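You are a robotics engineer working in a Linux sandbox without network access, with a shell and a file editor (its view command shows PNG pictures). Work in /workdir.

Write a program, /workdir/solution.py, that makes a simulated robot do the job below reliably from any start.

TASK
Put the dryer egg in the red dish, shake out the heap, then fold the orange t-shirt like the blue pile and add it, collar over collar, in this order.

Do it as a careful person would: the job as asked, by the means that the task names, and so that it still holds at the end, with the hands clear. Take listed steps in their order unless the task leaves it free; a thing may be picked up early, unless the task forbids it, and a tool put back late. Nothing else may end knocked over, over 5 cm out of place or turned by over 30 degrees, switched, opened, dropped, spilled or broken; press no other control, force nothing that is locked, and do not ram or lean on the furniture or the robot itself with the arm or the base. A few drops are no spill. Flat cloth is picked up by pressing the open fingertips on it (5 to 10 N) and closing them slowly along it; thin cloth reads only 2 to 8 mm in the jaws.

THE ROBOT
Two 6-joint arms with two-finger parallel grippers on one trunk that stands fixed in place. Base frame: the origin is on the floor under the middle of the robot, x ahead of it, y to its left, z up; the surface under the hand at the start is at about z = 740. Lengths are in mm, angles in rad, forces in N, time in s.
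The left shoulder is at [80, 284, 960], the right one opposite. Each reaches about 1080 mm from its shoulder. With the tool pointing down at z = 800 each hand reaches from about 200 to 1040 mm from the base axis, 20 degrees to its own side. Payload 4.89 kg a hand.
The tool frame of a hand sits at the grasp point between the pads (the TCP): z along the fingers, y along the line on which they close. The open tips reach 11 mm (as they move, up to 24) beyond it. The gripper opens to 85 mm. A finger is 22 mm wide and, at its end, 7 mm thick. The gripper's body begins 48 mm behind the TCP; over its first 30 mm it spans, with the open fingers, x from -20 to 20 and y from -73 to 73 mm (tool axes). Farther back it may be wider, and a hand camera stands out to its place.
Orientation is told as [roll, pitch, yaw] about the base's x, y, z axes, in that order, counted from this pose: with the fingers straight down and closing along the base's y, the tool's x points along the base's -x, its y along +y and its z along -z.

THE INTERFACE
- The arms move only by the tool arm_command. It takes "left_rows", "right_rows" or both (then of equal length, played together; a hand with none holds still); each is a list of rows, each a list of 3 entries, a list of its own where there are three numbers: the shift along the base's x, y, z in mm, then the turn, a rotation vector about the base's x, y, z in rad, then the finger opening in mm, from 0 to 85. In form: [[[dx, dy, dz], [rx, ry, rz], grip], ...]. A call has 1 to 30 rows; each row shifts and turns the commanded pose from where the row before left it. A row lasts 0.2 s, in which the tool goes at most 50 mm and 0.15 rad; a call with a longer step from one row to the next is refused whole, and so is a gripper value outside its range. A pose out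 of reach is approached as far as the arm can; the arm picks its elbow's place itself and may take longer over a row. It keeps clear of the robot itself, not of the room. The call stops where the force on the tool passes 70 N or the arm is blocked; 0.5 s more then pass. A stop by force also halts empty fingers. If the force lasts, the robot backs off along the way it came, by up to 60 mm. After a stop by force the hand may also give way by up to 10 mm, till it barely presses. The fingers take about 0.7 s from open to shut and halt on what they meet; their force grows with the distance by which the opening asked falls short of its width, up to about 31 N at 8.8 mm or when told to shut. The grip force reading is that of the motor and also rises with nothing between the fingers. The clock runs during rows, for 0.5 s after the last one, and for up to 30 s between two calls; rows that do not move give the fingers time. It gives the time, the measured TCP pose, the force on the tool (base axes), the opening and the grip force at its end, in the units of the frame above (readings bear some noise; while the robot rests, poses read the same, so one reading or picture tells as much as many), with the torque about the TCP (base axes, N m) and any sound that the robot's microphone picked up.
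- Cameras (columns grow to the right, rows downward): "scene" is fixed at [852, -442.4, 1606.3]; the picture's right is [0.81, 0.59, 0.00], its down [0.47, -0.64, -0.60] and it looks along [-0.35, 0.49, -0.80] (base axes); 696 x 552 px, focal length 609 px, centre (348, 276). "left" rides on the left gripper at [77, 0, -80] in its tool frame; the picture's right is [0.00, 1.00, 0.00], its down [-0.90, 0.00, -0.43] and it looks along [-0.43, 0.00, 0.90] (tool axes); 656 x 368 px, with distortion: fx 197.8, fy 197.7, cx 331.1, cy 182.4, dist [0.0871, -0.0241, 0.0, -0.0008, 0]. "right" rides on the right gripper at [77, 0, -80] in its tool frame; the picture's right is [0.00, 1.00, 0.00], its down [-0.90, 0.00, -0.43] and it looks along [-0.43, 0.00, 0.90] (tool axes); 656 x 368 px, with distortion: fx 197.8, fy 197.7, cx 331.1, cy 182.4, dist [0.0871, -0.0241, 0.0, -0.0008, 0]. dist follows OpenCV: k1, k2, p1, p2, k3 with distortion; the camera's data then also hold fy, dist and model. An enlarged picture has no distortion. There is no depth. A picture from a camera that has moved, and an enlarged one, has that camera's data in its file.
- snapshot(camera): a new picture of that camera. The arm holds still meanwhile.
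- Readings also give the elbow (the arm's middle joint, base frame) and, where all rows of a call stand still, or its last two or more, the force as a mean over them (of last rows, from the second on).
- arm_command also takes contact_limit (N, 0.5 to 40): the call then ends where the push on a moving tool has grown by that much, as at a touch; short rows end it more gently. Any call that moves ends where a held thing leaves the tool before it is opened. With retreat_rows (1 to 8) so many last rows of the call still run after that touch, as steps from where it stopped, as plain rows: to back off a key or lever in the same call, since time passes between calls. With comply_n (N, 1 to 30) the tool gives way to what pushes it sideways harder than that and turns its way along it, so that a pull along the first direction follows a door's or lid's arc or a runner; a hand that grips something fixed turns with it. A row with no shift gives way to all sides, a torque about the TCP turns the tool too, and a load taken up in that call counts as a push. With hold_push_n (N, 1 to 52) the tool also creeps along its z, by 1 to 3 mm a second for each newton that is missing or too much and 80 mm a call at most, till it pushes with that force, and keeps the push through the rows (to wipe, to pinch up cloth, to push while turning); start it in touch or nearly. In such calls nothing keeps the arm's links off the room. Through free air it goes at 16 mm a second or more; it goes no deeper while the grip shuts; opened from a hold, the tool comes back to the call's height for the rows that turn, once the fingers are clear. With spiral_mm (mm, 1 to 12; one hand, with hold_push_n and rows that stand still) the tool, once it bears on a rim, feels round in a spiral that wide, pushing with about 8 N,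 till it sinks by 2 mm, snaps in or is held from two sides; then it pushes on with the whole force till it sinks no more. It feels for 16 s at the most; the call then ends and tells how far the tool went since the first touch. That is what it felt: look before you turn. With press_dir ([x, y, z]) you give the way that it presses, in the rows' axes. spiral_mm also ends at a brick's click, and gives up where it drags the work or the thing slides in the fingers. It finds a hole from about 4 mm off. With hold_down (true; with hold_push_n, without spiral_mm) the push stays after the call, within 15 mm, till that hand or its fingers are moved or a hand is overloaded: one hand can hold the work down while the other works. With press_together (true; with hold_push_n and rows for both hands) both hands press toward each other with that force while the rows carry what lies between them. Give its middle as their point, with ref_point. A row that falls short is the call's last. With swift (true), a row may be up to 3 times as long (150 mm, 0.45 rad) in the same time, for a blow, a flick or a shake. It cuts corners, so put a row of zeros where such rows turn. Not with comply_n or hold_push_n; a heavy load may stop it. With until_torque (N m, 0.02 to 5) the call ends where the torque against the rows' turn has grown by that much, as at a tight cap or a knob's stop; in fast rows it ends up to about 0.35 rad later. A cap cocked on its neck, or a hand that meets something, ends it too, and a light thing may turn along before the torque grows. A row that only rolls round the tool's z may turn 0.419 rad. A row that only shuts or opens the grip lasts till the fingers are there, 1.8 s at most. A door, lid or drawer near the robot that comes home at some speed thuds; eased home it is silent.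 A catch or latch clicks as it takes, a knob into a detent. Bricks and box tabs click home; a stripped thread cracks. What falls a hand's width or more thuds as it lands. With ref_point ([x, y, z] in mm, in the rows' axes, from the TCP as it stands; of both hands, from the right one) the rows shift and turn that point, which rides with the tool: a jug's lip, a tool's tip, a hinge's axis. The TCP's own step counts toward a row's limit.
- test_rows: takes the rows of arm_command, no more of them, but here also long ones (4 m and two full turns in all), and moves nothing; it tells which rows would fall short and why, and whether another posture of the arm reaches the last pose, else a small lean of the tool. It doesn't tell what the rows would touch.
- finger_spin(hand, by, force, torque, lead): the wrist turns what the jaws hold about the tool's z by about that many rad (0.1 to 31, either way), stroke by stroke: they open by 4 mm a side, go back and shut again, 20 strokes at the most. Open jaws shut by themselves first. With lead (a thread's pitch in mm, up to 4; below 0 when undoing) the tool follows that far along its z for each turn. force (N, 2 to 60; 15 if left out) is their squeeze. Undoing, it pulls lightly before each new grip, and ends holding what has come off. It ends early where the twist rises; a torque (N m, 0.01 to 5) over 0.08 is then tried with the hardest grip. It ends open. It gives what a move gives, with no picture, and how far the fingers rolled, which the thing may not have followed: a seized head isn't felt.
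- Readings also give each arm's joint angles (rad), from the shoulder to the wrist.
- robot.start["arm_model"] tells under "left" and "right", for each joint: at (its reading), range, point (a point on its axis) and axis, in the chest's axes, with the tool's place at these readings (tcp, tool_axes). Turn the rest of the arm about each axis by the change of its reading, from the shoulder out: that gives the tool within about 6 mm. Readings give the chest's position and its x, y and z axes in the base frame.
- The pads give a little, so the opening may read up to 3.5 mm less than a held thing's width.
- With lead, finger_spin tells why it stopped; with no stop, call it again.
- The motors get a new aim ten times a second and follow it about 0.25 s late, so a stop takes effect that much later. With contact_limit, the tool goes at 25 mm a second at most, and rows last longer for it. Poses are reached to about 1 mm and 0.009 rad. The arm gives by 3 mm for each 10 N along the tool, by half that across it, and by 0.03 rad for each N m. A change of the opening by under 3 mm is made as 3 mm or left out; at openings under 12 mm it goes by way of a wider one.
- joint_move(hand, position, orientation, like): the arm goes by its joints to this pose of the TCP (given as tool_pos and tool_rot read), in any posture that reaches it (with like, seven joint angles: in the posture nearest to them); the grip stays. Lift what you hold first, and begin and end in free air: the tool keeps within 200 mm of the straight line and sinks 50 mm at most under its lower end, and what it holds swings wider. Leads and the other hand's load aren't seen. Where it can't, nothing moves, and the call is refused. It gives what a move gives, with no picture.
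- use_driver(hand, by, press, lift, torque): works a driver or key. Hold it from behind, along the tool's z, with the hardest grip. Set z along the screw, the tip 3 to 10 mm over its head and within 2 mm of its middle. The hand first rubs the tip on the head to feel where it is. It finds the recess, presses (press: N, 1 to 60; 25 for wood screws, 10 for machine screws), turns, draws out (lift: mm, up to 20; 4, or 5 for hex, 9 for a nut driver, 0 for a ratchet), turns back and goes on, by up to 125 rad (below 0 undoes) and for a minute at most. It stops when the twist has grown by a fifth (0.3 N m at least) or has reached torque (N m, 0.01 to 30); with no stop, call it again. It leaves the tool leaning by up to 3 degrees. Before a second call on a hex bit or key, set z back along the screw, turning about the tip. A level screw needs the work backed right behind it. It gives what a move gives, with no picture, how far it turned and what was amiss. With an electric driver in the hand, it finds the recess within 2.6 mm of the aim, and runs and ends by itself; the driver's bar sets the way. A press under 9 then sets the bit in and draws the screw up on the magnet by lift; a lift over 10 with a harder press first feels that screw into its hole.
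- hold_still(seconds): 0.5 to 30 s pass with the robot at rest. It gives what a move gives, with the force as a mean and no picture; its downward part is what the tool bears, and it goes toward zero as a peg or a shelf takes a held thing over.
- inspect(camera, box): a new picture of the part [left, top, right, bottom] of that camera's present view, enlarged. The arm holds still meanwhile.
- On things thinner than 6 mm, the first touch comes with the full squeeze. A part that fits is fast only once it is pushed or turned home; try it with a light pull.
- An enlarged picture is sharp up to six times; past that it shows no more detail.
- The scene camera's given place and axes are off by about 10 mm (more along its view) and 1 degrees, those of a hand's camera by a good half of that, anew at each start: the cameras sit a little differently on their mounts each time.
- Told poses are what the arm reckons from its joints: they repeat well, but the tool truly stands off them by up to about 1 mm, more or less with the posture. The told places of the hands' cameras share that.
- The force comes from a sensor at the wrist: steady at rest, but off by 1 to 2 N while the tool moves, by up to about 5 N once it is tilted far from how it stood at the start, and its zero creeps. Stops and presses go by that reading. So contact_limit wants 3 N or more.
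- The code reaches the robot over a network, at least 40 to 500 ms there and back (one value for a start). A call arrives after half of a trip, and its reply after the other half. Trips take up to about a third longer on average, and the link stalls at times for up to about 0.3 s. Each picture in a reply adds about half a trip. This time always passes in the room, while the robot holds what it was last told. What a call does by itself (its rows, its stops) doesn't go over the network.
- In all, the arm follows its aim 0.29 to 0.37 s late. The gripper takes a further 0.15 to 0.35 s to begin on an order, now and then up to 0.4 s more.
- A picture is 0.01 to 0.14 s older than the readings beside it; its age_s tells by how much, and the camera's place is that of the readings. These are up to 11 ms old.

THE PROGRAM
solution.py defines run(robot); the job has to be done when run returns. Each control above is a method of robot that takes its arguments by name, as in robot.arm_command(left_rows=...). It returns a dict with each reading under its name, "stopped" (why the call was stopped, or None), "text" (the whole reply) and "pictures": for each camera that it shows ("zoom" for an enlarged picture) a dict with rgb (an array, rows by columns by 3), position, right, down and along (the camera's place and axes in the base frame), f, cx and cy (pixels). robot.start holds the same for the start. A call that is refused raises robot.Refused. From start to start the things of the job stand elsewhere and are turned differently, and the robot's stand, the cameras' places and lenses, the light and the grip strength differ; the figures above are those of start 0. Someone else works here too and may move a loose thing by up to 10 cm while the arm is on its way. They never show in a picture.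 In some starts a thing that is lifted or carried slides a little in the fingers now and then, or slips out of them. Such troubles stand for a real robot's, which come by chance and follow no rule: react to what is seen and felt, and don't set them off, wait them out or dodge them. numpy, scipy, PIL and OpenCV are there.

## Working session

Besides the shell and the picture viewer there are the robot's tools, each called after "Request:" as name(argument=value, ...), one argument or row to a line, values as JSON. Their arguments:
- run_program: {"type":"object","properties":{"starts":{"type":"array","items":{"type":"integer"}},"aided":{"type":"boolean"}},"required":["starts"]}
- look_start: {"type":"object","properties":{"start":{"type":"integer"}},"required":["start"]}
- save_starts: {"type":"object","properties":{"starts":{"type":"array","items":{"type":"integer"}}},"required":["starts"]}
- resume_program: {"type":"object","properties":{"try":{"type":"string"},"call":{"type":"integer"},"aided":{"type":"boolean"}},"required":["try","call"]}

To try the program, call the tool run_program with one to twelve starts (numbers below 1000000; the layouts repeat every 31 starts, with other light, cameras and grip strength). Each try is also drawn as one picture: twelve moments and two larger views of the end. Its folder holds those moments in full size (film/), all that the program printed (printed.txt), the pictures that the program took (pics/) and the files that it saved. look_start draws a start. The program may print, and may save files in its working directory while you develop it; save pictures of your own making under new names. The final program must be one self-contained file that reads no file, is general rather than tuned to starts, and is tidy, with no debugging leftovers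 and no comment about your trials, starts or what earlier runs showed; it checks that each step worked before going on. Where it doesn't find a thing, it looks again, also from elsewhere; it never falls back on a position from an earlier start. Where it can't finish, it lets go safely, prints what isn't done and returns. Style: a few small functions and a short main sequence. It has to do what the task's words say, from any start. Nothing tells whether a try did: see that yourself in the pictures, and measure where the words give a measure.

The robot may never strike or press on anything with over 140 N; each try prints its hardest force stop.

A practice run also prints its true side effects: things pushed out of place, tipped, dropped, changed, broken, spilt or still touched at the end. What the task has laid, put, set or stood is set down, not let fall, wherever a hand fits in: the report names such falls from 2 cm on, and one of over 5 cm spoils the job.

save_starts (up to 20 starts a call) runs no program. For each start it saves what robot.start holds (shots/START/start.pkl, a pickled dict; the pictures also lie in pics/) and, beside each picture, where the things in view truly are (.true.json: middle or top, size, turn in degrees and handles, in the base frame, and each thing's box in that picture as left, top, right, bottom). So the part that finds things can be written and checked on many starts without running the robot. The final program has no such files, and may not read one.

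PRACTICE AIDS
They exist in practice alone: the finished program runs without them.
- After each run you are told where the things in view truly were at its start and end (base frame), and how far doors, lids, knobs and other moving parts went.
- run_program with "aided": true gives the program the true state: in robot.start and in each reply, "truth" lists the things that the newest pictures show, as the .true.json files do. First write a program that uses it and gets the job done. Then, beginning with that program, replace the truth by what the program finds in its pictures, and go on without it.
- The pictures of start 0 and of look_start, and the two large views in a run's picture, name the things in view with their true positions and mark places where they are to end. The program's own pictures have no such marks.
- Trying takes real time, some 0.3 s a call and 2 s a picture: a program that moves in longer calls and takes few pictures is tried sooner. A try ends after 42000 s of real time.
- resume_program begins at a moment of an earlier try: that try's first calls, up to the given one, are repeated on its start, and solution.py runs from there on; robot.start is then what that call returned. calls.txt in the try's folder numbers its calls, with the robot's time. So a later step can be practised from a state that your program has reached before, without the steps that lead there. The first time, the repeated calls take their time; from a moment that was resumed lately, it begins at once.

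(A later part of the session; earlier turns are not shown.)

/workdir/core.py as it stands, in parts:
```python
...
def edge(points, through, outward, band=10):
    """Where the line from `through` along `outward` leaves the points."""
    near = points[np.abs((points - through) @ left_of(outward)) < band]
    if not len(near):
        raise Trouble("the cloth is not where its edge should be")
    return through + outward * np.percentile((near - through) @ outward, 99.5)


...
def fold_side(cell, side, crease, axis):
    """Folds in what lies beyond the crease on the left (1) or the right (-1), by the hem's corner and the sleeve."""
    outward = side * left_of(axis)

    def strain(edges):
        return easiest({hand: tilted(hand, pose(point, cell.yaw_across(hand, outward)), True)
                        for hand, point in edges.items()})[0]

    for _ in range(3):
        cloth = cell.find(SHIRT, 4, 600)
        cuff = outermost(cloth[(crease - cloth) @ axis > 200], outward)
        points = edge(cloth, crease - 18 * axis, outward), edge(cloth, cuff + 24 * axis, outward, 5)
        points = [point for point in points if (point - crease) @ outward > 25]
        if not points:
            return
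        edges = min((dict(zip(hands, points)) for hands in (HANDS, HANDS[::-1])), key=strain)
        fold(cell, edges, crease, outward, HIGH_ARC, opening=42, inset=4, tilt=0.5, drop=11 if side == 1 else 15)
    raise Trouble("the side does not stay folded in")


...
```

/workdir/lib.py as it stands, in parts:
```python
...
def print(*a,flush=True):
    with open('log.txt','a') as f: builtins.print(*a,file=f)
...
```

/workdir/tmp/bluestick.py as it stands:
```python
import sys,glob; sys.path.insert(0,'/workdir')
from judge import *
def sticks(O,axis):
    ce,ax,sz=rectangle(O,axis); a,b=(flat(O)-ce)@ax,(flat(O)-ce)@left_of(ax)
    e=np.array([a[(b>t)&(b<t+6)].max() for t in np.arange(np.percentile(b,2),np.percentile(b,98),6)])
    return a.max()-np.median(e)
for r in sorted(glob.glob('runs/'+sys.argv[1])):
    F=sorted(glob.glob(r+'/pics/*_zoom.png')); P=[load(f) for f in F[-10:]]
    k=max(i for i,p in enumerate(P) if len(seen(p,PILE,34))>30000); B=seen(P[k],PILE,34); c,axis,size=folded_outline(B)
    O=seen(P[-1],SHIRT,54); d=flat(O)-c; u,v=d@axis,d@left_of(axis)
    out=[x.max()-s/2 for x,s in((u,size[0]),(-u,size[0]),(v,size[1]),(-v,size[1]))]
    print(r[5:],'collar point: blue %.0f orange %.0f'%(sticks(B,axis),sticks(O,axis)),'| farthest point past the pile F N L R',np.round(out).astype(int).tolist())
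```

Request:
run_program(
  starts=[610,611,612,613,614,615,616,617,618,619,620,622],
)

```text
start 610: the program ran to its end; ended at 273 s after 145 calls; force stops 0; side effects: none; picture: runs/087_start610/film.png
truly, at the start (base frame, mm): dryer egg middle [444.0, -198.0, 761.0], turned 180.0 degrees; egg dish top [432.0, -337.0, 745.0], turned -101.0 degrees; orange t-shirt middle [659.0, 304.0, 771.0], its own corners (two of the hem, then the upper outer ends) [[629.0, 288.0, 748.0], [655.0, 285.0, 741.0], [728.0, 226.0, 741.0], [619.0, 399.0, 742.0]], the middle of its top edge [700.0, 326.0, 742.0], 21% lying open; red dish middle [432.0, -337.0, 755.0], turned -101.0 degrees; folded blue t-shirt middle [666.0, -355.0, 771.0], turned -97.0 degrees; folded blue t-shirt middle [665.0, -358.0, 750.0], turned -100.0 degrees
truly, at the end (base frame, mm): dryer egg middle [442.0, -332.0, 766.0], turned -155.0 degrees; egg dish top [432.0, -337.0, 745.0], turned -101.0 degrees; orange t-shirt middle [648.0, -344.0, 796.0], its own corners (two of the hem, then the upper outer ends) [[756.0, -337.0, 793.0], [751.0, -385.0, 789.0], [638.0, -288.0, 790.0], [646.0, -383.0, 795.0]], the middle of its top edge [738.0, -365.0, 792.0], 24% lying open; red dish middle [432.0, -337.0, 755.0], turned -101.0 degrees

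start 611: the program ran to its end; ended at 314 s after 176 calls; force stops 0; side effects: none; picture: runs/087_start611/film.png
truly, at the start (base frame, mm): dryer egg middle [394.0, -102.0, 761.0], turned 161.0 degrees; egg dish top [388.0, -282.0, 745.0], turned -79.0 degrees; orange t-shirt middle [523.0, 337.0, 770.0], its own corners (two of the hem, then the upper outer ends) [[490.0, 335.0, 748.0], [512.0, 321.0, 741.0], [555.0, 238.0, 741.0], [526.0, 441.0, 742.0]], the middle of its top edge [570.0, 341.0, 742.0], 22% lying open; folded blue t-shirt middle [617.0, -315.0, 771.0], turned -74.0 degrees; folded blue t-shirt middle [616.0, -306.0, 750.0], turned -77.0 degrees; red dish middle [388.0, -282.0, 755.0], turned -79.0 degrees
truly, at the end (base frame, mm): dryer egg middle [386.0, -277.0, 766.0], turned 133.0 degrees; egg dish top [388.0, -282.0, 745.0], turned -79.0 degrees; orange t-shirt middle [598.0, -307.0, 796.0], its own corners (two of the hem, then the upper outer ends) [[680.0, -266.0, 792.0], [687.0, -310.0, 790.0], [578.0, -287.0, 790.0], [587.0, -269.0, 790.0]], the middle of its top edge [695.0, -280.0, 789.0], 25% lying open; red dish middle [388.0, -282.0, 755.0], turned -79.0 degrees
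spread: the collar is pleated or tucked under

start 612: the program ran to its end; ended at 268 s after 144 calls; force stops 0; side effects: none; picture: runs/087_start612/film.png
truly, at the start (base frame, mm): dryer egg middle [419.0, -21.0, 761.0], turned 165.0 degrees; egg dish top [426.0, -204.0, 745.0], turned -96.0 degrees; orange t-shirt middle [655.0, 466.0, 771.0], its own corners (two of the hem, then the upper outer ends) [[623.0, 456.0, 748.0], [648.0, 448.0, 741.0], [710.0, 378.0, 741.0], [632.0, 567.0, 742.0]], the middle of its top edge [699.0, 481.0, 742.0], 21% lying open; folded blue t-shirt middle [669.0, -216.0, 771.0], turned -101.0 degrees; folded blue t-shirt middle [667.0, -216.0, 750.0], turned -104.0 degrees; red dish middle [426.0, -204.0, 755.0], turned -96.0 degrees
truly, at the end (base frame, mm): dryer egg middle [429.0, -201.0, 766.0], turned 120.0 degrees; egg dish top [426.0, -204.0, 745.0], turned -96.0 degrees; orange t-shirt middle [654.0, -218.0, 795.0], its own corners (two of the hem, then the upper outer ends) [[756.0, -209.0, 791.0], [737.0, -252.0, 790.0], [662.0, -172.0, 789.0], [663.0, -253.0, 794.0]], the middle of its top edge [757.0, -238.0, 788.0], 25% lying open

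start 613: the program ran to its end; ended at 261 s after 141 calls; force stops 0; side effects: none; picture: runs/087_start613/film.png
truly, at the start (base frame, mm): dryer egg middle [421.0, -286.0, 761.0], turned 170.0 degrees; egg dish top [463.0, -440.0, 745.0], turned -86.0 degrees; orange t-shirt middle [642.0, 183.0, 770.0], its own corners (two of the hem, then the upper outer ends) [[609.0, 179.0, 748.0], [633.0, 167.0, 741.0], [681.0, 86.0, 741.0], [637.0, 287.0, 742.0]], the middle of its top edge [689.0, 190.0, 742.0], 22% lying open; folded blue t-shirt middle [665.0, -483.0, 771.0], turned -89.0 degrees; folded blue t-shirt middle [663.0, -480.0, 750.0], turned -92.0 degrees; red dish middle [463.0, -440.0, 755.0], turned -86.0 degrees
truly, at the end (base frame, mm): dryer egg middle [463.0, -438.0, 766.0], turned 131.0 degrees; egg dish top [463.0, -440.0, 745.0], turned -86.0 degrees; orange t-shirt middle [648.0, -476.0, 796.0], its own corners (two of the hem, then the upper outer ends) [[756.0, -448.0, 796.0], [756.0, -515.0, 799.0], [603.0, -441.0, 791.0], [649.0, -504.0, 792.0]], the middle of its top edge [745.0, -483.0, 791.0], 25% lying open; red dish middle [463.0, -440.0, 755.0], turned -86.0 degrees

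start 614: the program ran to its end; ended at 330 s after 144 calls; force stops 0; side effects: none; picture: runs/087_start614/film.png
truly, at the start (base frame, mm): dryer egg middle [619.0, -229.0, 761.0], turned 175.0 degrees; egg dish top [583.0, -400.0, 745.0], turned -88.0 degrees; orange t-shirt middle [704.0, 238.0, 770.0], its own corners (two of the hem, then the upper outer ends) [[670.0, 239.0, 748.0], [692.0, 224.0, 741.0], [726.0, 137.0, 741.0], [716.0, 341.0, 742.0]], the middle of its top edge [751.0, 238.0, 742.0], 21% lying open; folded blue t-shirt middle [804.0, -417.0, 771.0], turned -88.0 degrees; red dish middle [583.0, -400.0, 755.0], turned -88.0 degrees; folded blue t-shirt middle [802.0, -413.0, 750.0], turned -91.0 degrees
truly, at the end (base frame, mm): dryer egg middle [575.0, -397.0, 766.0], turned -145.0 degrees; egg dish top [583.0, -400.0, 745.0], turned -88.0 degrees; orange t-shirt middle [786.0, -420.0, 797.0], its own corners (two of the hem, then the upper outer ends) [[892.0, -387.0, 791.0], [878.0, -422.0, 791.0], [762.0, -390.0, 798.0], [790.0, -465.0, 794.0]], the middle of its top edge [889.0, -413.0, 789.0], 23% lying open; red dish middle [583.0, -400.0, 755.0], turned -88.0 degrees

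start 615: the program ran to its end; ended at 309 s after 167 calls; force stops 0; side effects: none; picture: runs/087_start615/film.png
truly, at the start (base frame, mm): dryer egg middle [403.0, -102.0, 761.0], turned 134.0 degrees; egg dish top [391.0, -281.0, 745.0], turned -96.0 degrees; orange t-shirt middle [511.0, 288.0, 770.0], its own corners (two of the hem, then the upper outer ends) [[478.0, 290.0, 748.0], [498.0, 274.0, 741.0], [530.0, 186.0, 741.0], [526.0, 391.0, 742.0]], the middle of its top edge [558.0, 286.0, 742.0], 21% lying open; folded blue t-shirt middle [628.0, -320.0, 771.0], turned -111.0 degrees; folded blue t-shirt middle [626.0, -313.0, 750.0], turned -114.0 degrees; red dish middle [391.0, -281.0, 755.0], turned -96.0 degrees
truly, at the end (base frame, mm): dryer egg middle [392.0, -278.0, 766.0], turned 120.0 degrees; egg dish top [391.0, -281.0, 745.0], turned -96.0 degrees; orange t-shirt middle [624.0, -303.0, 796.0], its own corners (two of the hem, then the upper outer ends) [[725.0, -325.0, 791.0], [700.0, -372.0, 794.0], [633.0, -272.0, 790.0], [664.0, -263.0, 791.0]], the middle of its top edge [710.0, -349.0, 789.0], 25% lying open; red dish middle [391.0, -281.0, 755.0], turned -96.0 degrees
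spread: the collar is pleated or tucked under

start 616: the program ran to its end; ended at 288 s after 142 calls; force stops 0; side effects: none; picture: runs/087_start616/film.png
truly, at the start (base frame, mm): dryer egg middle [587.0, -36.0, 761.0], turned -178.0 degrees; egg dish top [585.0, -213.0, 745.0], turned -92.0 degrees; orange t-shirt middle [719.0, 433.0, 770.0], its own corners (two of the hem, then the upper outer ends) [[686.0, 427.0, 748.0], [710.0, 416.0, 741.0], [763.0, 339.0, 741.0], [707.0, 536.0, 742.0]], the middle of its top edge [765.0, 443.0, 742.0], 21% lying open; red dish middle [585.0, -213.0, 755.0], turned -92.0 degrees; folded blue t-shirt middle [818.0, -212.0, 771.0], turned -87.0 degrees; folded blue t-shirt middle [817.0, -207.0, 750.0], turned -90.0 degrees
truly, at the end (base frame, mm): dryer egg middle [592.0, -209.0, 766.0], turned -143.0 degrees; egg dish top [585.0, -213.0, 745.0], turned -92.0 degrees; orange t-shirt middle [805.0, -216.0, 796.0], its own corners (two of the hem, then the upper outer ends) [[898.0, -199.0, 793.0], [884.0, -212.0, 796.0], [829.0, -162.0, 798.0], [826.0, -260.0, 794.0]], the middle of its top edge [910.0, -204.0, 792.0], 23% lying open

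start 617: the program ran to its end; ended at 279 s after 146 calls; force stops 0; side effects: none; picture: runs/087_start617/film.png
truly, at the start (base frame, mm): dryer egg middle [415.0, -158.0, 761.0], turned 169.0 degrees; egg dish top [420.0, -324.0, 745.0], turned -92.0 degrees; orange t-shirt middle [657.0, 320.0, 771.0], its own corners (two of the hem, then the upper outer ends) [[630.0, 299.0, 748.0], [657.0, 300.0, 741.0], [739.0, 255.0, 741.0], [602.0, 407.0, 742.0]], the middle of its top edge [694.0, 349.0, 742.0], 21% lying open; folded blue t-shirt middle [665.0, -289.0, 771.0], turned -78.0 degrees; folded blue t-shirt middle [664.0, -280.0, 750.0], turned -81.0 degrees; red dish middle [420.0, -324.0, 755.0], turned -92.0 degrees
truly, at the end (base frame, mm): dryer egg middle [418.0, -320.0, 766.0], turned 122.0 degrees; egg dish top [420.0, -324.0, 745.0], turned -92.0 degrees; orange t-shirt middle [648.0, -294.0, 796.0], its own corners (two of the hem, then the upper outer ends) [[734.0, -247.0, 795.0], [738.0, -290.0, 791.0], [647.0, -260.0, 792.0], [657.0, -311.0, 798.0]], the middle of its top edge [749.0, -272.0, 786.0], 25% lying open; red dish middle [420.0, -324.0, 755.0], turned -92.0 degrees

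start 618: the program ran to its end; ended at 261 s after 141 calls; force stops 0; side effects: none; picture: runs/087_start618/film.png
truly, at the start (base frame, mm): dryer egg middle [529.0, -158.0, 761.0], turned -180.0 degrees; egg dish top [520.0, -380.0, 745.0], turned -92.0 degrees; orange t-shirt middle [734.0, 335.0, 771.0], its own corners (two of the hem, then the upper outer ends) [[710.0, 311.0, 748.0], [736.0, 316.0, 741.0], [823.0, 279.0, 741.0], [669.0, 415.0, 742.0]], the middle of its top edge [768.0, 368.0, 742.0], 21% lying open; folded blue t-shirt middle [759.0, -339.0, 771.0], turned -102.0 degrees; folded blue t-shirt middle [757.0, -339.0, 750.0], turned -105.0 degrees; red dish middle [520.0, -380.0, 755.0], turned -92.0 degrees
truly, at the end (base frame, mm): dryer egg middle [519.0, -378.0, 766.0], turned -146.0 degrees; egg dish top [520.0, -380.0, 745.0], turned -92.0 degrees; orange t-shirt middle [747.0, -343.0, 796.0], its own corners (two of the hem, then the upper outer ends) [[859.0, -331.0, 790.0], [834.0, -370.0, 796.0], [784.0, -294.0, 791.0], [741.0, -369.0, 796.0]], the middle of its top edge [846.0, -360.0, 792.0], 25% lying open; red dish middle [520.0, -380.0, 755.0], turned -92.0 degrees

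start 619: the program ran to its end; ended at 495 s after 286 calls; force stops 0; side effects: none; picture: runs/087_start619/film.png
truly, at the start (base frame, mm): dryer egg middle [562.0, -223.0, 761.0], turned 135.0 degrees; egg dish top [588.0, -420.0, 745.0], turned -96.0 degrees; orange t-shirt middle [807.0, 209.0, 770.0], its own corners (two of the hem, then the upper outer ends) [[773.0, 205.0, 748.0], [797.0, 193.0, 741.0], [846.0, 113.0, 741.0], [800.0, 313.0, 742.0]], the middle of its top edge [853.0, 217.0, 742.0], 21% lying open; red dish middle [588.0, -420.0, 755.0], turned -96.0 degrees; folded blue t-shirt middle [806.0, -415.0, 771.0], turned -77.0 degrees; folded blue t-shirt middle [805.0, -406.0, 750.0], turned -79.0 degrees
truly, at the end (base frame, mm): dryer egg middle [589.0, -419.0, 766.0], turned 120.0 degrees; egg dish top [588.0, -420.0, 745.0], turned -96.0 degrees; orange t-shirt middle [792.0, -417.0, 798.0], its own corners (two of the hem, then the upper outer ends) [[885.0, -379.0, 798.0], [870.0, -393.0, 802.0], [802.0, -447.0, 791.0], [811.0, -385.0, 790.0]], the middle of its top edge [885.0, -388.0, 800.0], 22% lying open; red dish middle [588.0, -420.0, 755.0], turned -96.0 degrees
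spread: the collar is pleated or tucked under
fold_right_side: the side does not stay folded in
fold_right_side: the side does not stay folded in
fold_right_side: the side does not stay folded in

start 620: the program ran to its end; ended at 276 s after 140 calls; force stops 0; side effects: none; picture: runs/087_start620/film.png
truly, at the start (base frame, mm): dryer egg middle [572.0, -144.0, 761.0], turned 155.0 degrees; egg dish top [585.0, -289.0, 745.0], turned -80.0 degrees; orange t-shirt middle [723.0, 395.0, 771.0], its own corners (two of the hem, then the upper outer ends) [[697.0, 374.0, 748.0], [723.0, 375.0, 741.0], [805.0, 330.0, 741.0], [667.0, 481.0, 742.0]], the middle of its top edge [760.0, 424.0, 742.0], 21% lying open; red dish middle [585.0, -289.0, 755.0], turned -80.0 degrees; folded blue t-shirt middle [796.0, -290.0, 771.0], turned -88.0 degrees; folded blue t-shirt middle [794.0, -286.0, 750.0], turned -90.0 degrees
truly, at the end (base frame, mm): dryer egg middle [581.0, -283.0, 766.0], turned 130.0 degrees; egg dish top [585.0, -289.0, 745.0], turned -80.0 degrees; orange t-shirt middle [782.0, -286.0, 795.0], its own corners (two of the hem, then the upper outer ends) [[888.0, -269.0, 794.0], [876.0, -310.0, 791.0], [813.0, -238.0, 791.0], [791.0, -313.0, 793.0]], the middle of its top edge [884.0, -275.0, 798.0], 24% lying open

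start 622: the program ran to its end; ended at 266 s after 137 calls; force stops 0; side effects: none; picture: runs/087_start622/film.png
truly, at the start (base frame, mm): dryer egg middle [475.0, -165.0, 761.0], turned 154.0 degrees; egg dish top [445.0, -354.0, 745.0], turned -97.0 degrees; orange t-shirt middle [584.0, 329.0, 770.0], its own corners (two of the hem, then the upper outer ends) [[551.0, 329.0, 748.0], [572.0, 314.0, 741.0], [610.0, 228.0, 741.0], [593.0, 432.0, 742.0]], the middle of its top edge [631.0, 330.0, 742.0], 21% lying open; red dish middle [445.0, -354.0, 755.0], turned -97.0 degrees; folded blue t-shirt middle [666.0, -384.0, 771.0], turned -81.0 degrees; folded blue t-shirt middle [665.0, -375.0, 750.0], turned -83.0 degrees
truly, at the end (base frame, mm): dryer egg middle [450.0, -354.0, 766.0], turned 123.0 degrees; egg dish top [445.0, -354.0, 745.0], turned -97.0 degrees; orange t-shirt middle [649.0, -389.0, 796.0], its own corners (two of the hem, then the upper outer ends) [[742.0, -346.0, 790.0], [739.0, -388.0, 792.0], [660.0, -327.0, 792.0], [647.0, -420.0, 795.0]], the middle of its top edge [751.0, -364.0, 786.0], 24% lying open; red dish middle [445.0, -354.0, 755.0], turned -97.0 degrees
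```

```bash
cd /workdir && cmp core.py solution.py && ls runs | tail -14 && python judge.py '087_*' 300 6 b; python tmp/bluestick.py '087_*'
```

```text
085_start604
086_start598
087_start610
087_start611
087_start612
087_start613
087_start614
087_start615
087_start616
087_start617
087_start618
087_start619
087_start620
087_start622
087_start610 pile 221x180 -11x-2 +2d fill 0.90 F-14 N-1 L+5 R-10 stick [9, 1, 2, 6] 
087_start611 pile 219x178 -0x+5 +2d fill 0.86 F-6 N+2 L+7 R-5 stick [18, 6, 1, 4] spread: the collar is pleated or tucked under
087_start612 pile 216x177 -1x+1 +1d fill 0.89 F-6 N-2 L-12 R+8 stick [10, 1, 2, 8] 
087_start613 pile 227x184 -12x+13 +3d fill 0.90 F-9 N-6 L+9 R-0 stick [7, 4, 2, 4] 
087_start614 pile 213x174 -10x+1 +3d fill 0.90 F-11 N-3 L-2 R-0 stick [7, 3, 3, 1] 
087_start615 pile 211x173 -8x+6 -2d fill 0.90 F-6 N-12 L+15 R-10 stick [10, 3, 5, 0] spread: the collar is pleated or tucked under
087_start616 pile 222x180 -2x-11 -1d fill 0.92 F-7 N-3 L-13 R-2 stick [9, 2, 4, 1] 
087_start617 pile 224x182 -1x+2 +2d fill 0.90 F-9 N+1 L-1 R-1 stick [15, 1, 2, 3] 
087_start618 pile 218x177 -6x-4 -1d fill 0.94 F-7 N-5 L-9 R+3 stick [10, 1, 1, 1] 
087_start619 pile 221x180 -10x-10 -0d fill 0.88 F-13 N-4 L-7 R-8 stick [10, 3, 7, 3] spread: the collar is pleated or tucked under
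fold_right_side: the side does not stay folded in
fold_right_side: the side does not stay folded in
fold
087_start620 pile 219x178 -12x-2 -3d fill 0.93 F-10 N-8 L+6 R-6 stick [6, 4, 1, 1] 
087_start622 pile 219x178 -9x-4 +4d fill 0.91 F-11 N+0 L-4 R-3 stick [9, 1, 2, 3] 
087_start610 collar point: blue 8 orange 8 | farthest point past the pile F N L R [-8, 2, 6, -8]
087_start611 collar point: blue 9 orange 19 | farthest point past the pile F N L R [-1, 4, 9, -2]
087_start612 collar point: blue 9 orange 10 | farthest point past the pile F N L R [-1, 0, -9, 10]
087_start613 collar point: blue 9 orange 7 | farthest point past the pile F N L R [-2, -4, 10, 2]
087_start614 collar point: blue 8 orange 7 | farthest point past the pile F N L R [-5, -2, 0, 2]
087_start615 collar point: blue 8 orange 11 | farthest point past the pile F N L R [-1, -11, 18, -8]
087_start616 collar point: blue 8 orange 9 | farthest point past the pile F N L R [0, -1, -10, -1]
087_start617 collar point: blue 9 orange 15 | farthest point past the pile F N L R [-1, 2, 1, 1]
087_start618 collar point: blue 9 orange 10 | farthest point past the pile F N L R [-1, -4, -7, 5]
087_start619 collar point: blue 9 orange 11 | farthest point past the pile F N L R [-7, -3, -4, -5]
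087_start620 collar point: blue 9 orange 6 | farthest point past the pile F N L R [-6, -5, 9, -3]
087_start622 collar point: blue 9 orange 9 | farthest point past the pile F N L R [-5, 2, -3, -1]
```

View /workdir/tmp/v.png

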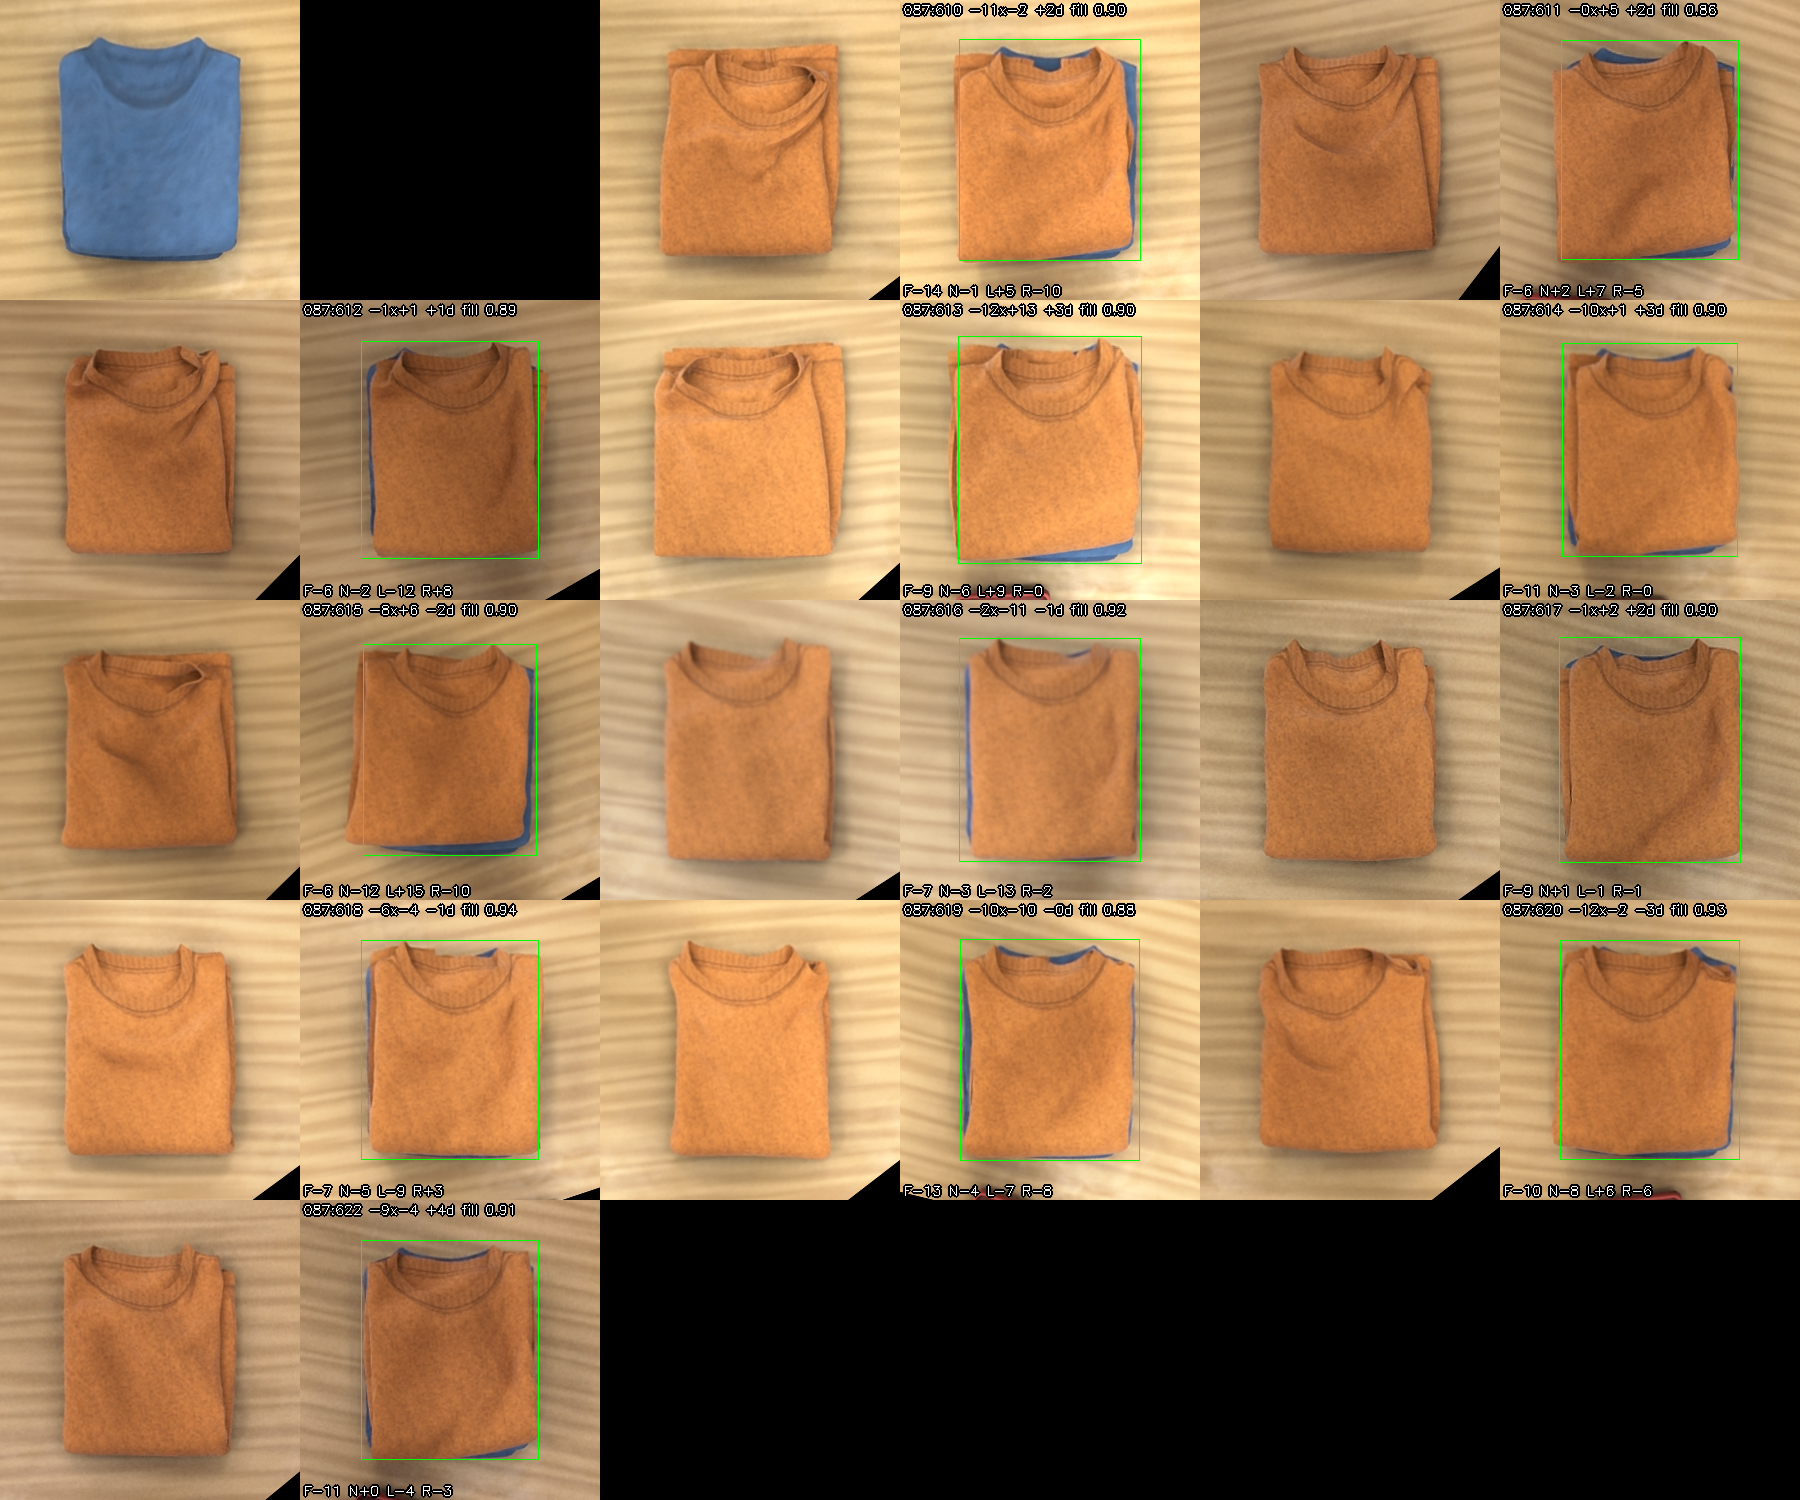

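```bash
cd /workdir && cat tmp/allzoom.py; ls runs/087_start619/pics | wc -l; ls runs/087_start619/pics | grep png | tr '\n' ' '; cut -c1-150 runs/087_start619/calls.txt | sed -n 125,190p
```

```text
import sys,glob; sys.path.insert(0,'/workdir')
from judge import *
r='runs/'+sys.argv[1]; F=sorted(glob.glob(r+'/pics/*_zoom.png'))[-int(sys.argv[2]):]; ah=heading(np.radians(float(sys.argv[3]))); c=np.array([float(x) for x in sys.argv[4].split(',')]+[0]); L=[]
for f in F:
    im=view(load(f),c,ah,4,400,360); label(im,f[-12:],14); L.append(im)
while len(L)%4: L.append(L[0]*0)
cv2.imwrite('tmp/v.png',np.vstack([np.hstack(L[i:i+4]) for i in range(0,len(L),4)])[...,::-1])
104
000_left.png 000_right.png 000_scene.png 002_left.png 003_right.png 005_left.png 006_right.png 009_zoom.png 011_zoom.png 022_zoom.png 025_zoom.png 027_zoom.png 030_zoom.png 032_zoom.png 035_zoom.png 037_zoom.png 040_zoom.png 042_zoom.png 045_zoom.png 047_zoom.png 050_zoom.png 063_zoom.png 081_zoom.png 083_zoom.png 097_zoom.png 109_zoom.png 111_zoom.png 118_zoom.png 120_zoom.png 122_zoom.png 124_zoom.png 138_zoom.png 149_zoom.png 151_zoom.png 165_zoom.png 167_zoom.png 169_zoom.png 187_zoom.png 199_zoom.png 216_zoom.png 228_zoom.png 238_zoom.png 255_zoom.png 266_zoom.png 278_zoom.png 295_zoom.png 297_zoom.png 307_right.png 314_zoom.png 316_zoom.png 318_zoom.png 327_zoom.png 125 225.8 s arm_command
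126 227.2 s arm_command
127 228.3 s arm_command
128 229.3 s arm_command
129 230.2 s arm_command
130 231.8 s arm_command
131 233.6 s arm_command
132 235.4 s arm_command
133 237.0 s arm_command
134 238.3 s arm_command
135 242.8 s arm_command
136 242.9 s inspect
137 244.4 s arm_command
138 244.6 s inspect
139 246.0 s arm_command
140 246.2 s inspect
141 251.1 s arm_command
142 252.6 s arm_command
143 253.7 s arm_command
144 254.7 s arm_command
145 255.6 s arm_command
146 257.4 s arm_command
147 259.0 s arm_command
148 260.2 s arm_command
149 261.1 s arm_command
150 263.1 s arm_command
151 265.3 s arm_command
152 267.2 s arm_command
153 268.8 s arm_command
154 269.9 s arm_command
155 273.7 s arm_command
156 273.8 s inspect
157 276.9 s arm_command
158 278.3 s arm_command
159 279.4 s arm_command
160 280.4 s arm_command
161 281.9 s arm_command
162 283.3 s arm_command
163 285.1 s arm_command
164 286.6 s arm_command
165 287.9 s arm_command
166 290.7 s arm_command
167 290.8 s inspect
168 293.9 s arm_command
169 295.2 s arm_command
170 296.4 s arm_command
171 297.3 s arm_command
172 299.5 s arm_command
173 301.0 s arm_command
174 302.6 s arm_command
175 304.1 s arm_command
176 305.3 s arm_command
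177 306.6 s arm_command
178 307.8 s arm_command
179 309.2 s arm_command
180 310.3 s arm_command
181 313.1 s arm_command
182 313.3 s inspect
183 316.3 s arm_command
184 317.7 s arm_command
185 318.9 s arm_command
186 319.8 s arm_command
187 321.4 s arm_command
188 322.8 s arm_command
189 324.3 s arm_command
190 325.9 s arm_command
```

View /workdir/runs/087_start619/film.png

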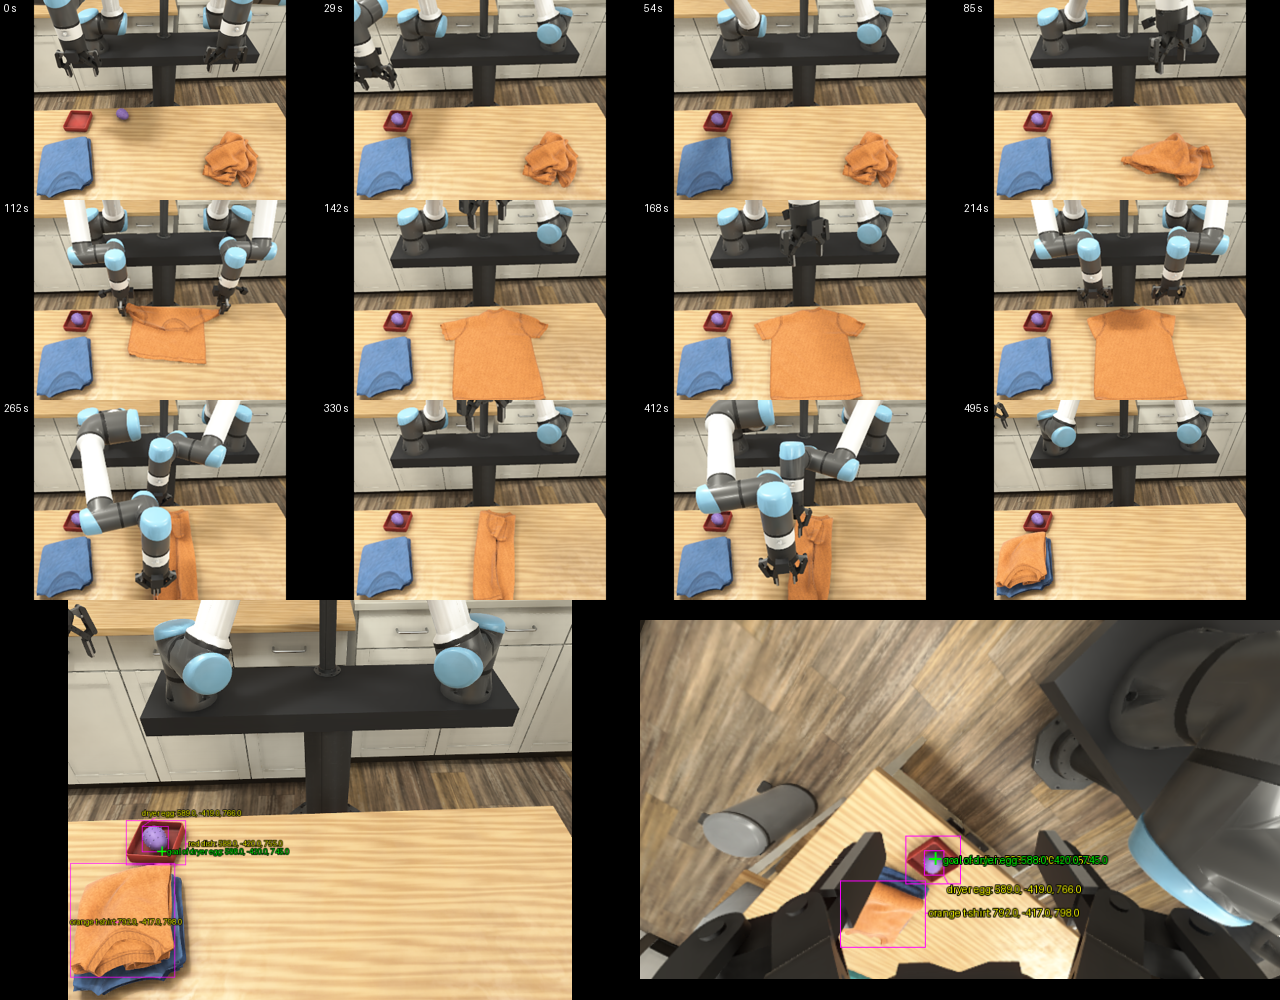

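```bash
cd /workdir && python tmp/allzoom.py 087_start619 20 0 750,50
```

```text
(no output)
```

View /workdir/tmp/v.png

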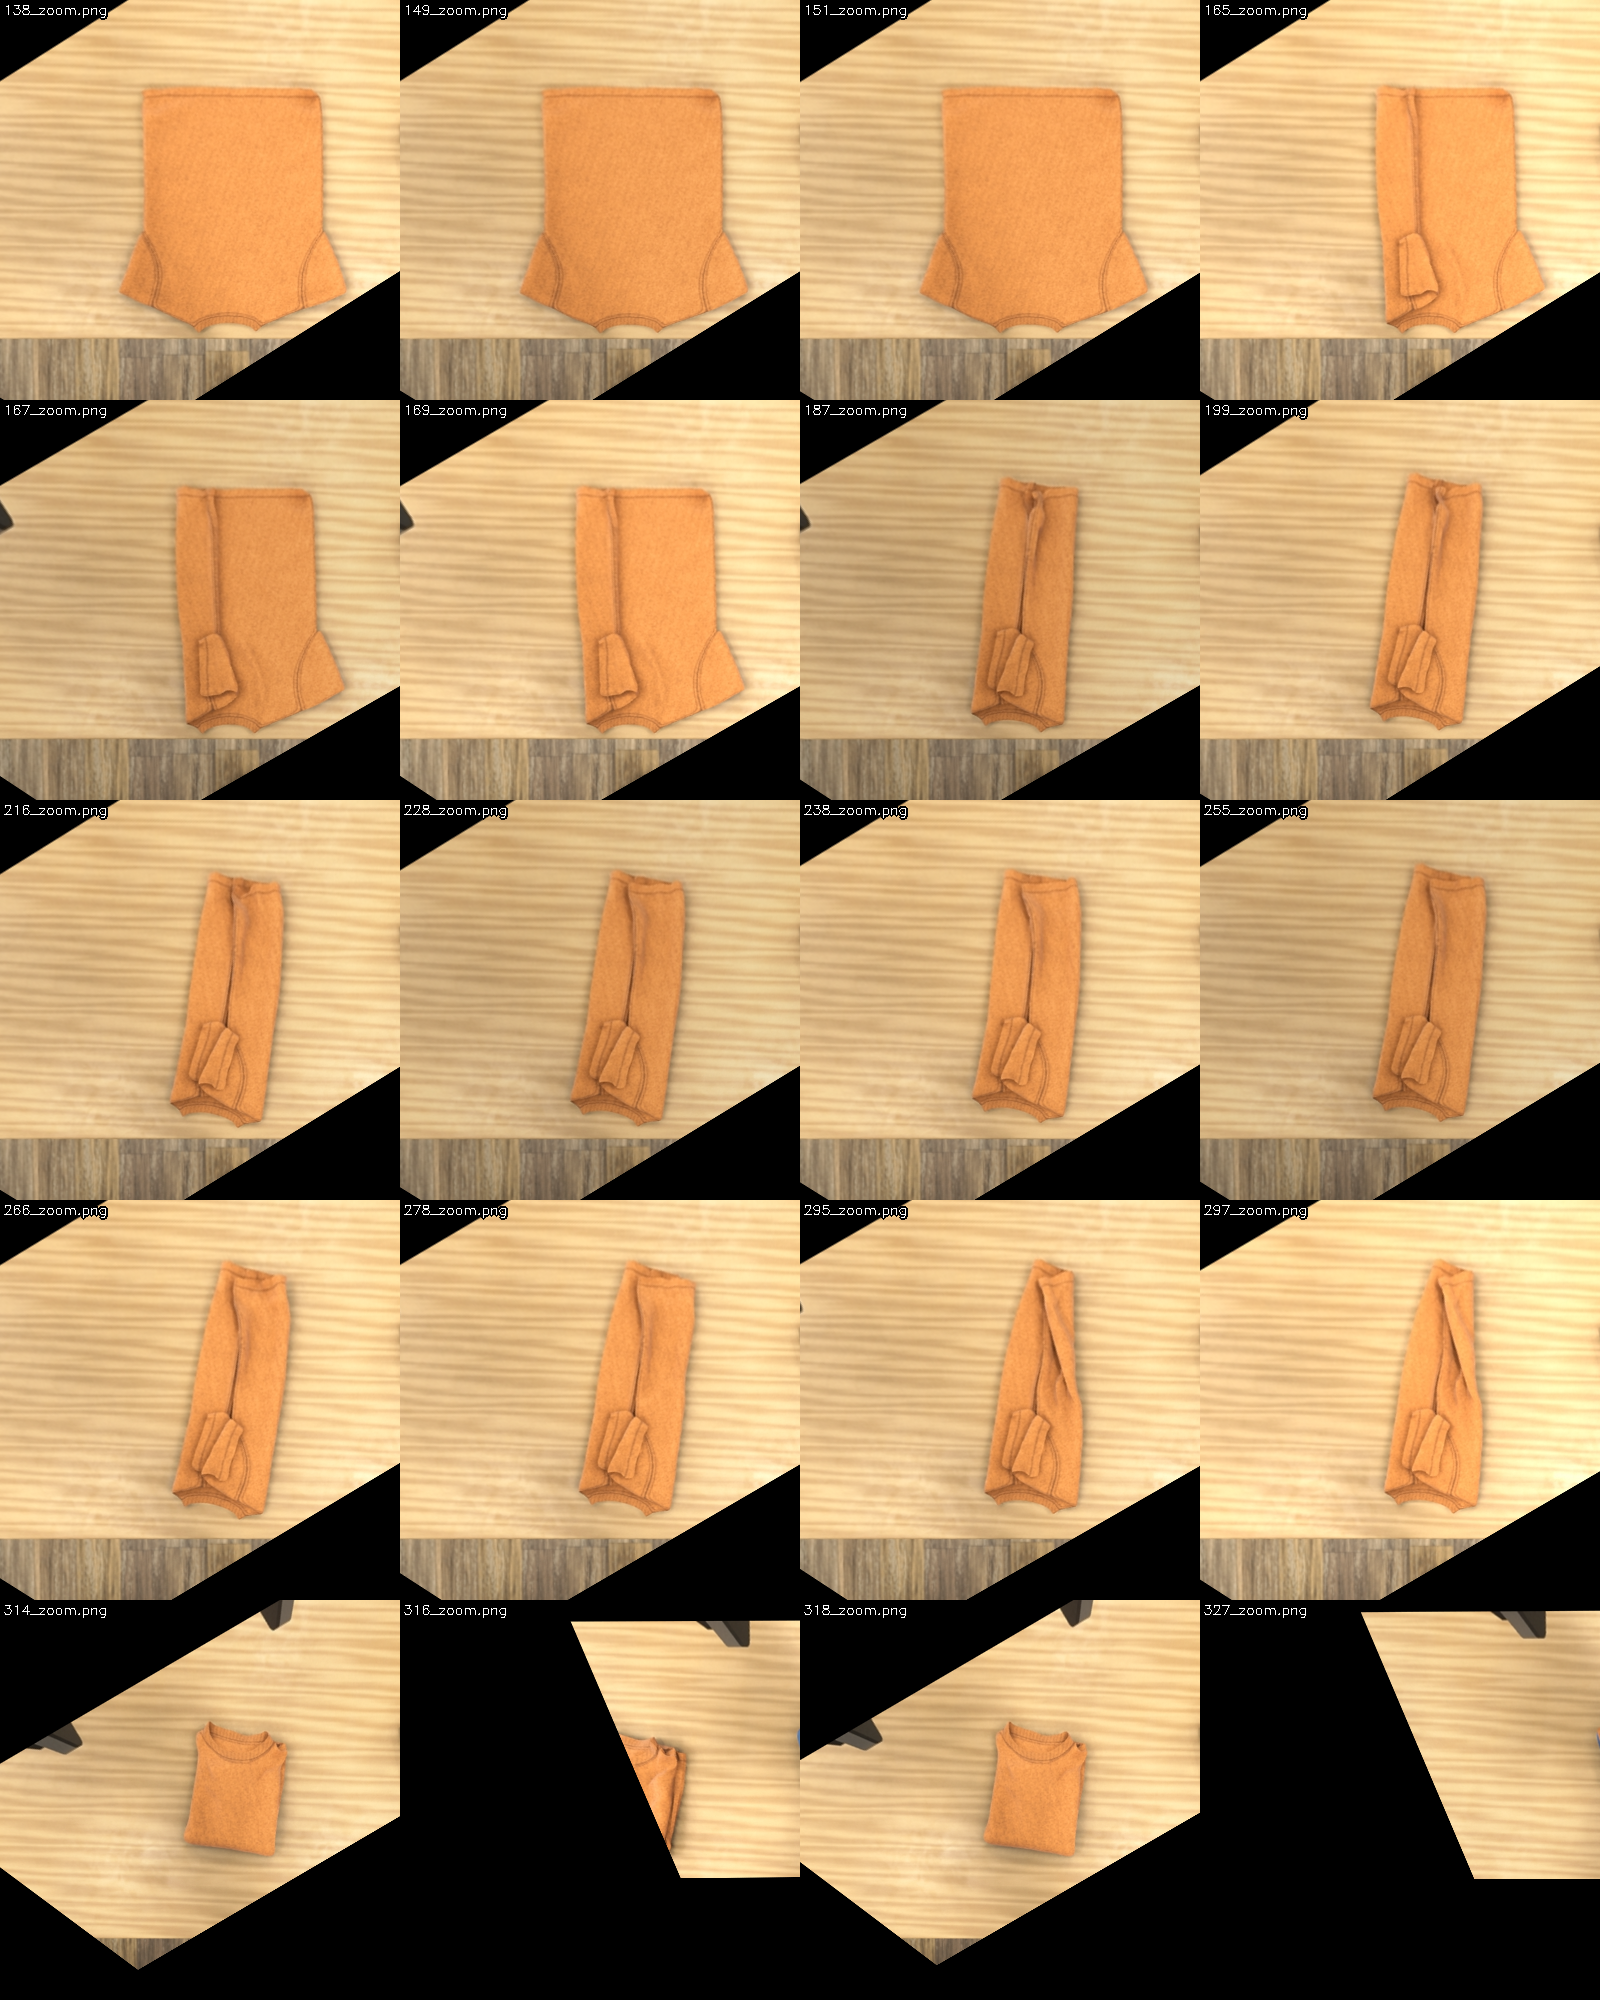

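```bash
cd /workdir && python - <<'E'
import glob,re,collections
rows=[]
for r in sorted(glob.glob('runs/0[6-8]*_start*')):
    try: L=[l.split() for l in open(r+'/calls.txt')]
    except: continue
    names=[l[-1] for l in L if l and l[0].isdigit()]
    if names.count('snapshot')<5 or len(names)<120: continue
    # pattern of arm calls between inspects, before the last snapshot
    k=len(names)-1-names[::-1].index('snapshot')
    gaps=[];n=0
    for x in names[:k]:
        if x=='inspect': gaps.append(n);n=0
        else:n+=1
    pr=open(r+'/printed.txt').read().strip().replace('\n',' | ')[:80]
    rows.append((r[5:],gaps[-9:],pr))
for r,g,p in rows:
    big=[x for x in g[-6:]]
    ok = g[-1]==1 and g[-2]>6 and g[-3]==1 and g[-4]==1 and g[-5]>6 and g[-6]==1
    if not ok: print(r,g,p)
print(len(rows))
E
```

```text
Traceback (most recent call last):
  File "<stdin>", line 18, in <module>
IndexError: list index out of range
```

```bash
cd /workdir && python - <<'E'
import glob,re,collections
rows=[]
for r in sorted(glob.glob('runs/0[6-8]*_start*')):
    try: L=[l.split() for l in open(r+'/calls.txt')]
    except: continue
    names=[l[-1] for l in L if l and l[0].isdigit()]
    if names.count('snapshot')<5 or len(names)<120: continue
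    k=len(names)-1-names[::-1].index('snapshot')
    gaps=[];n=0
    for x in names[:k]:
        if x=='inspect': gaps.append(n);n=0
        else:n+=1
    pr=open(r+'/printed.txt').read().strip().replace('\n',' | ')[:80]
    if len(gaps)>9: rows.append((r[5:],gaps[-10:],pr))
for r,g,p in rows:
    ok = g[-1]<=2 and g[-2]>6 and g[-3]<=2 and g[-4]<=2 and g[-5]>6 and g[-6]<=2
    if not ok: print(r,g,p)
print(len(rows))
E
```

```text
062_start500 [8, 1, 1, 9, 1, 1, 10, 1, 14, 1] fold_in_half: the edge could not be lifted
064_start534 [8, 1, 1, 1, 9, 1, 1, 1, 9, 1] 
068_start598 [8, 1, 10, 1, 1, 10, 1, 11, 1, 16] fold_in_half: stopped in row 4 (left hand): the held thing left the tool; the co
069_start598 [1, 1, 1, 1, 1, 1, 1, 15, 1, 8] fold_in_half: the edge could not be lifted | True
072_start621 [1, 1, 1, 3, 1, 1, 1, 1, 1, 1] pile [1068. -151.    0.] 37.1 [230. 182.] | centre [-1.0, -2.0, 794.0] | corners
076_start559 [13, 9, 9, 1, 10, 1, 1, 10, 1, 12] pile [1065. -147.    0.] 37.3 [228. 180.] | centre [-11.0, -6.0, 796.0] | corner
077_start528 [11, 10, 9, 1, 9, 1, 1, 11, 1, 12] pile [1068. -149.    0.] 37.1 [229. 182.] | centre [-14.0, -5.0, 796.0] | corner
078_start590 [12, 9, 9, 1, 10, 1, 1, 9, 1, 12] pile [1067. -148.    0.] 36.9 [229. 181.] | centre [-12.0, -5.0, 796.0] | corner
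079_start604 [1, 1, 1, 1, 1, 1, 1, 1, 9, 13] spread: the fingers lost their hold | spread: the shirt does not lie flat | spre
087_start619 [15, 10, 14, 10, 9, 14, 10, 10, 14, 1] spread: the collar is pleated or tucked under | fold_right_side: the side does n
148
```

```bash
cd /workdir && python - <<'E'
s=open('core.py').read()
a='''        points = [point for point in points if (point - crease) @ outward > 25]
'''
b='''        points = [point for point in points if (point - crease) @ outward > 25
                  and (point - edge(cloth, point, -outward)) @ outward > cell.fold_size[1] + 5]
'''
assert s.count(a)==1
s=s.replace(a,b)
a='''    """Folds in what lies beyond the crease on the left (1) or the right (-1), by the hem's corner and the sleeve."""
'''
b='''    """Folds in what lies beyond the crease on the left (1) or the right (-1), by the hem's corner and the sleeve.

    Where the shirt is already as narrow as the pile, it is left alone, even if it has shifted over the crease.
    """
'''
assert s.count(a)==1
s=s.replace(a,b)
open('core.py','w').write(s)
E
cp core.py solution.py; cp core.py tmp/sol_088.py; python -c "import solution"; awk 'length>120' solution.py | wc -l
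```

```text
0
```

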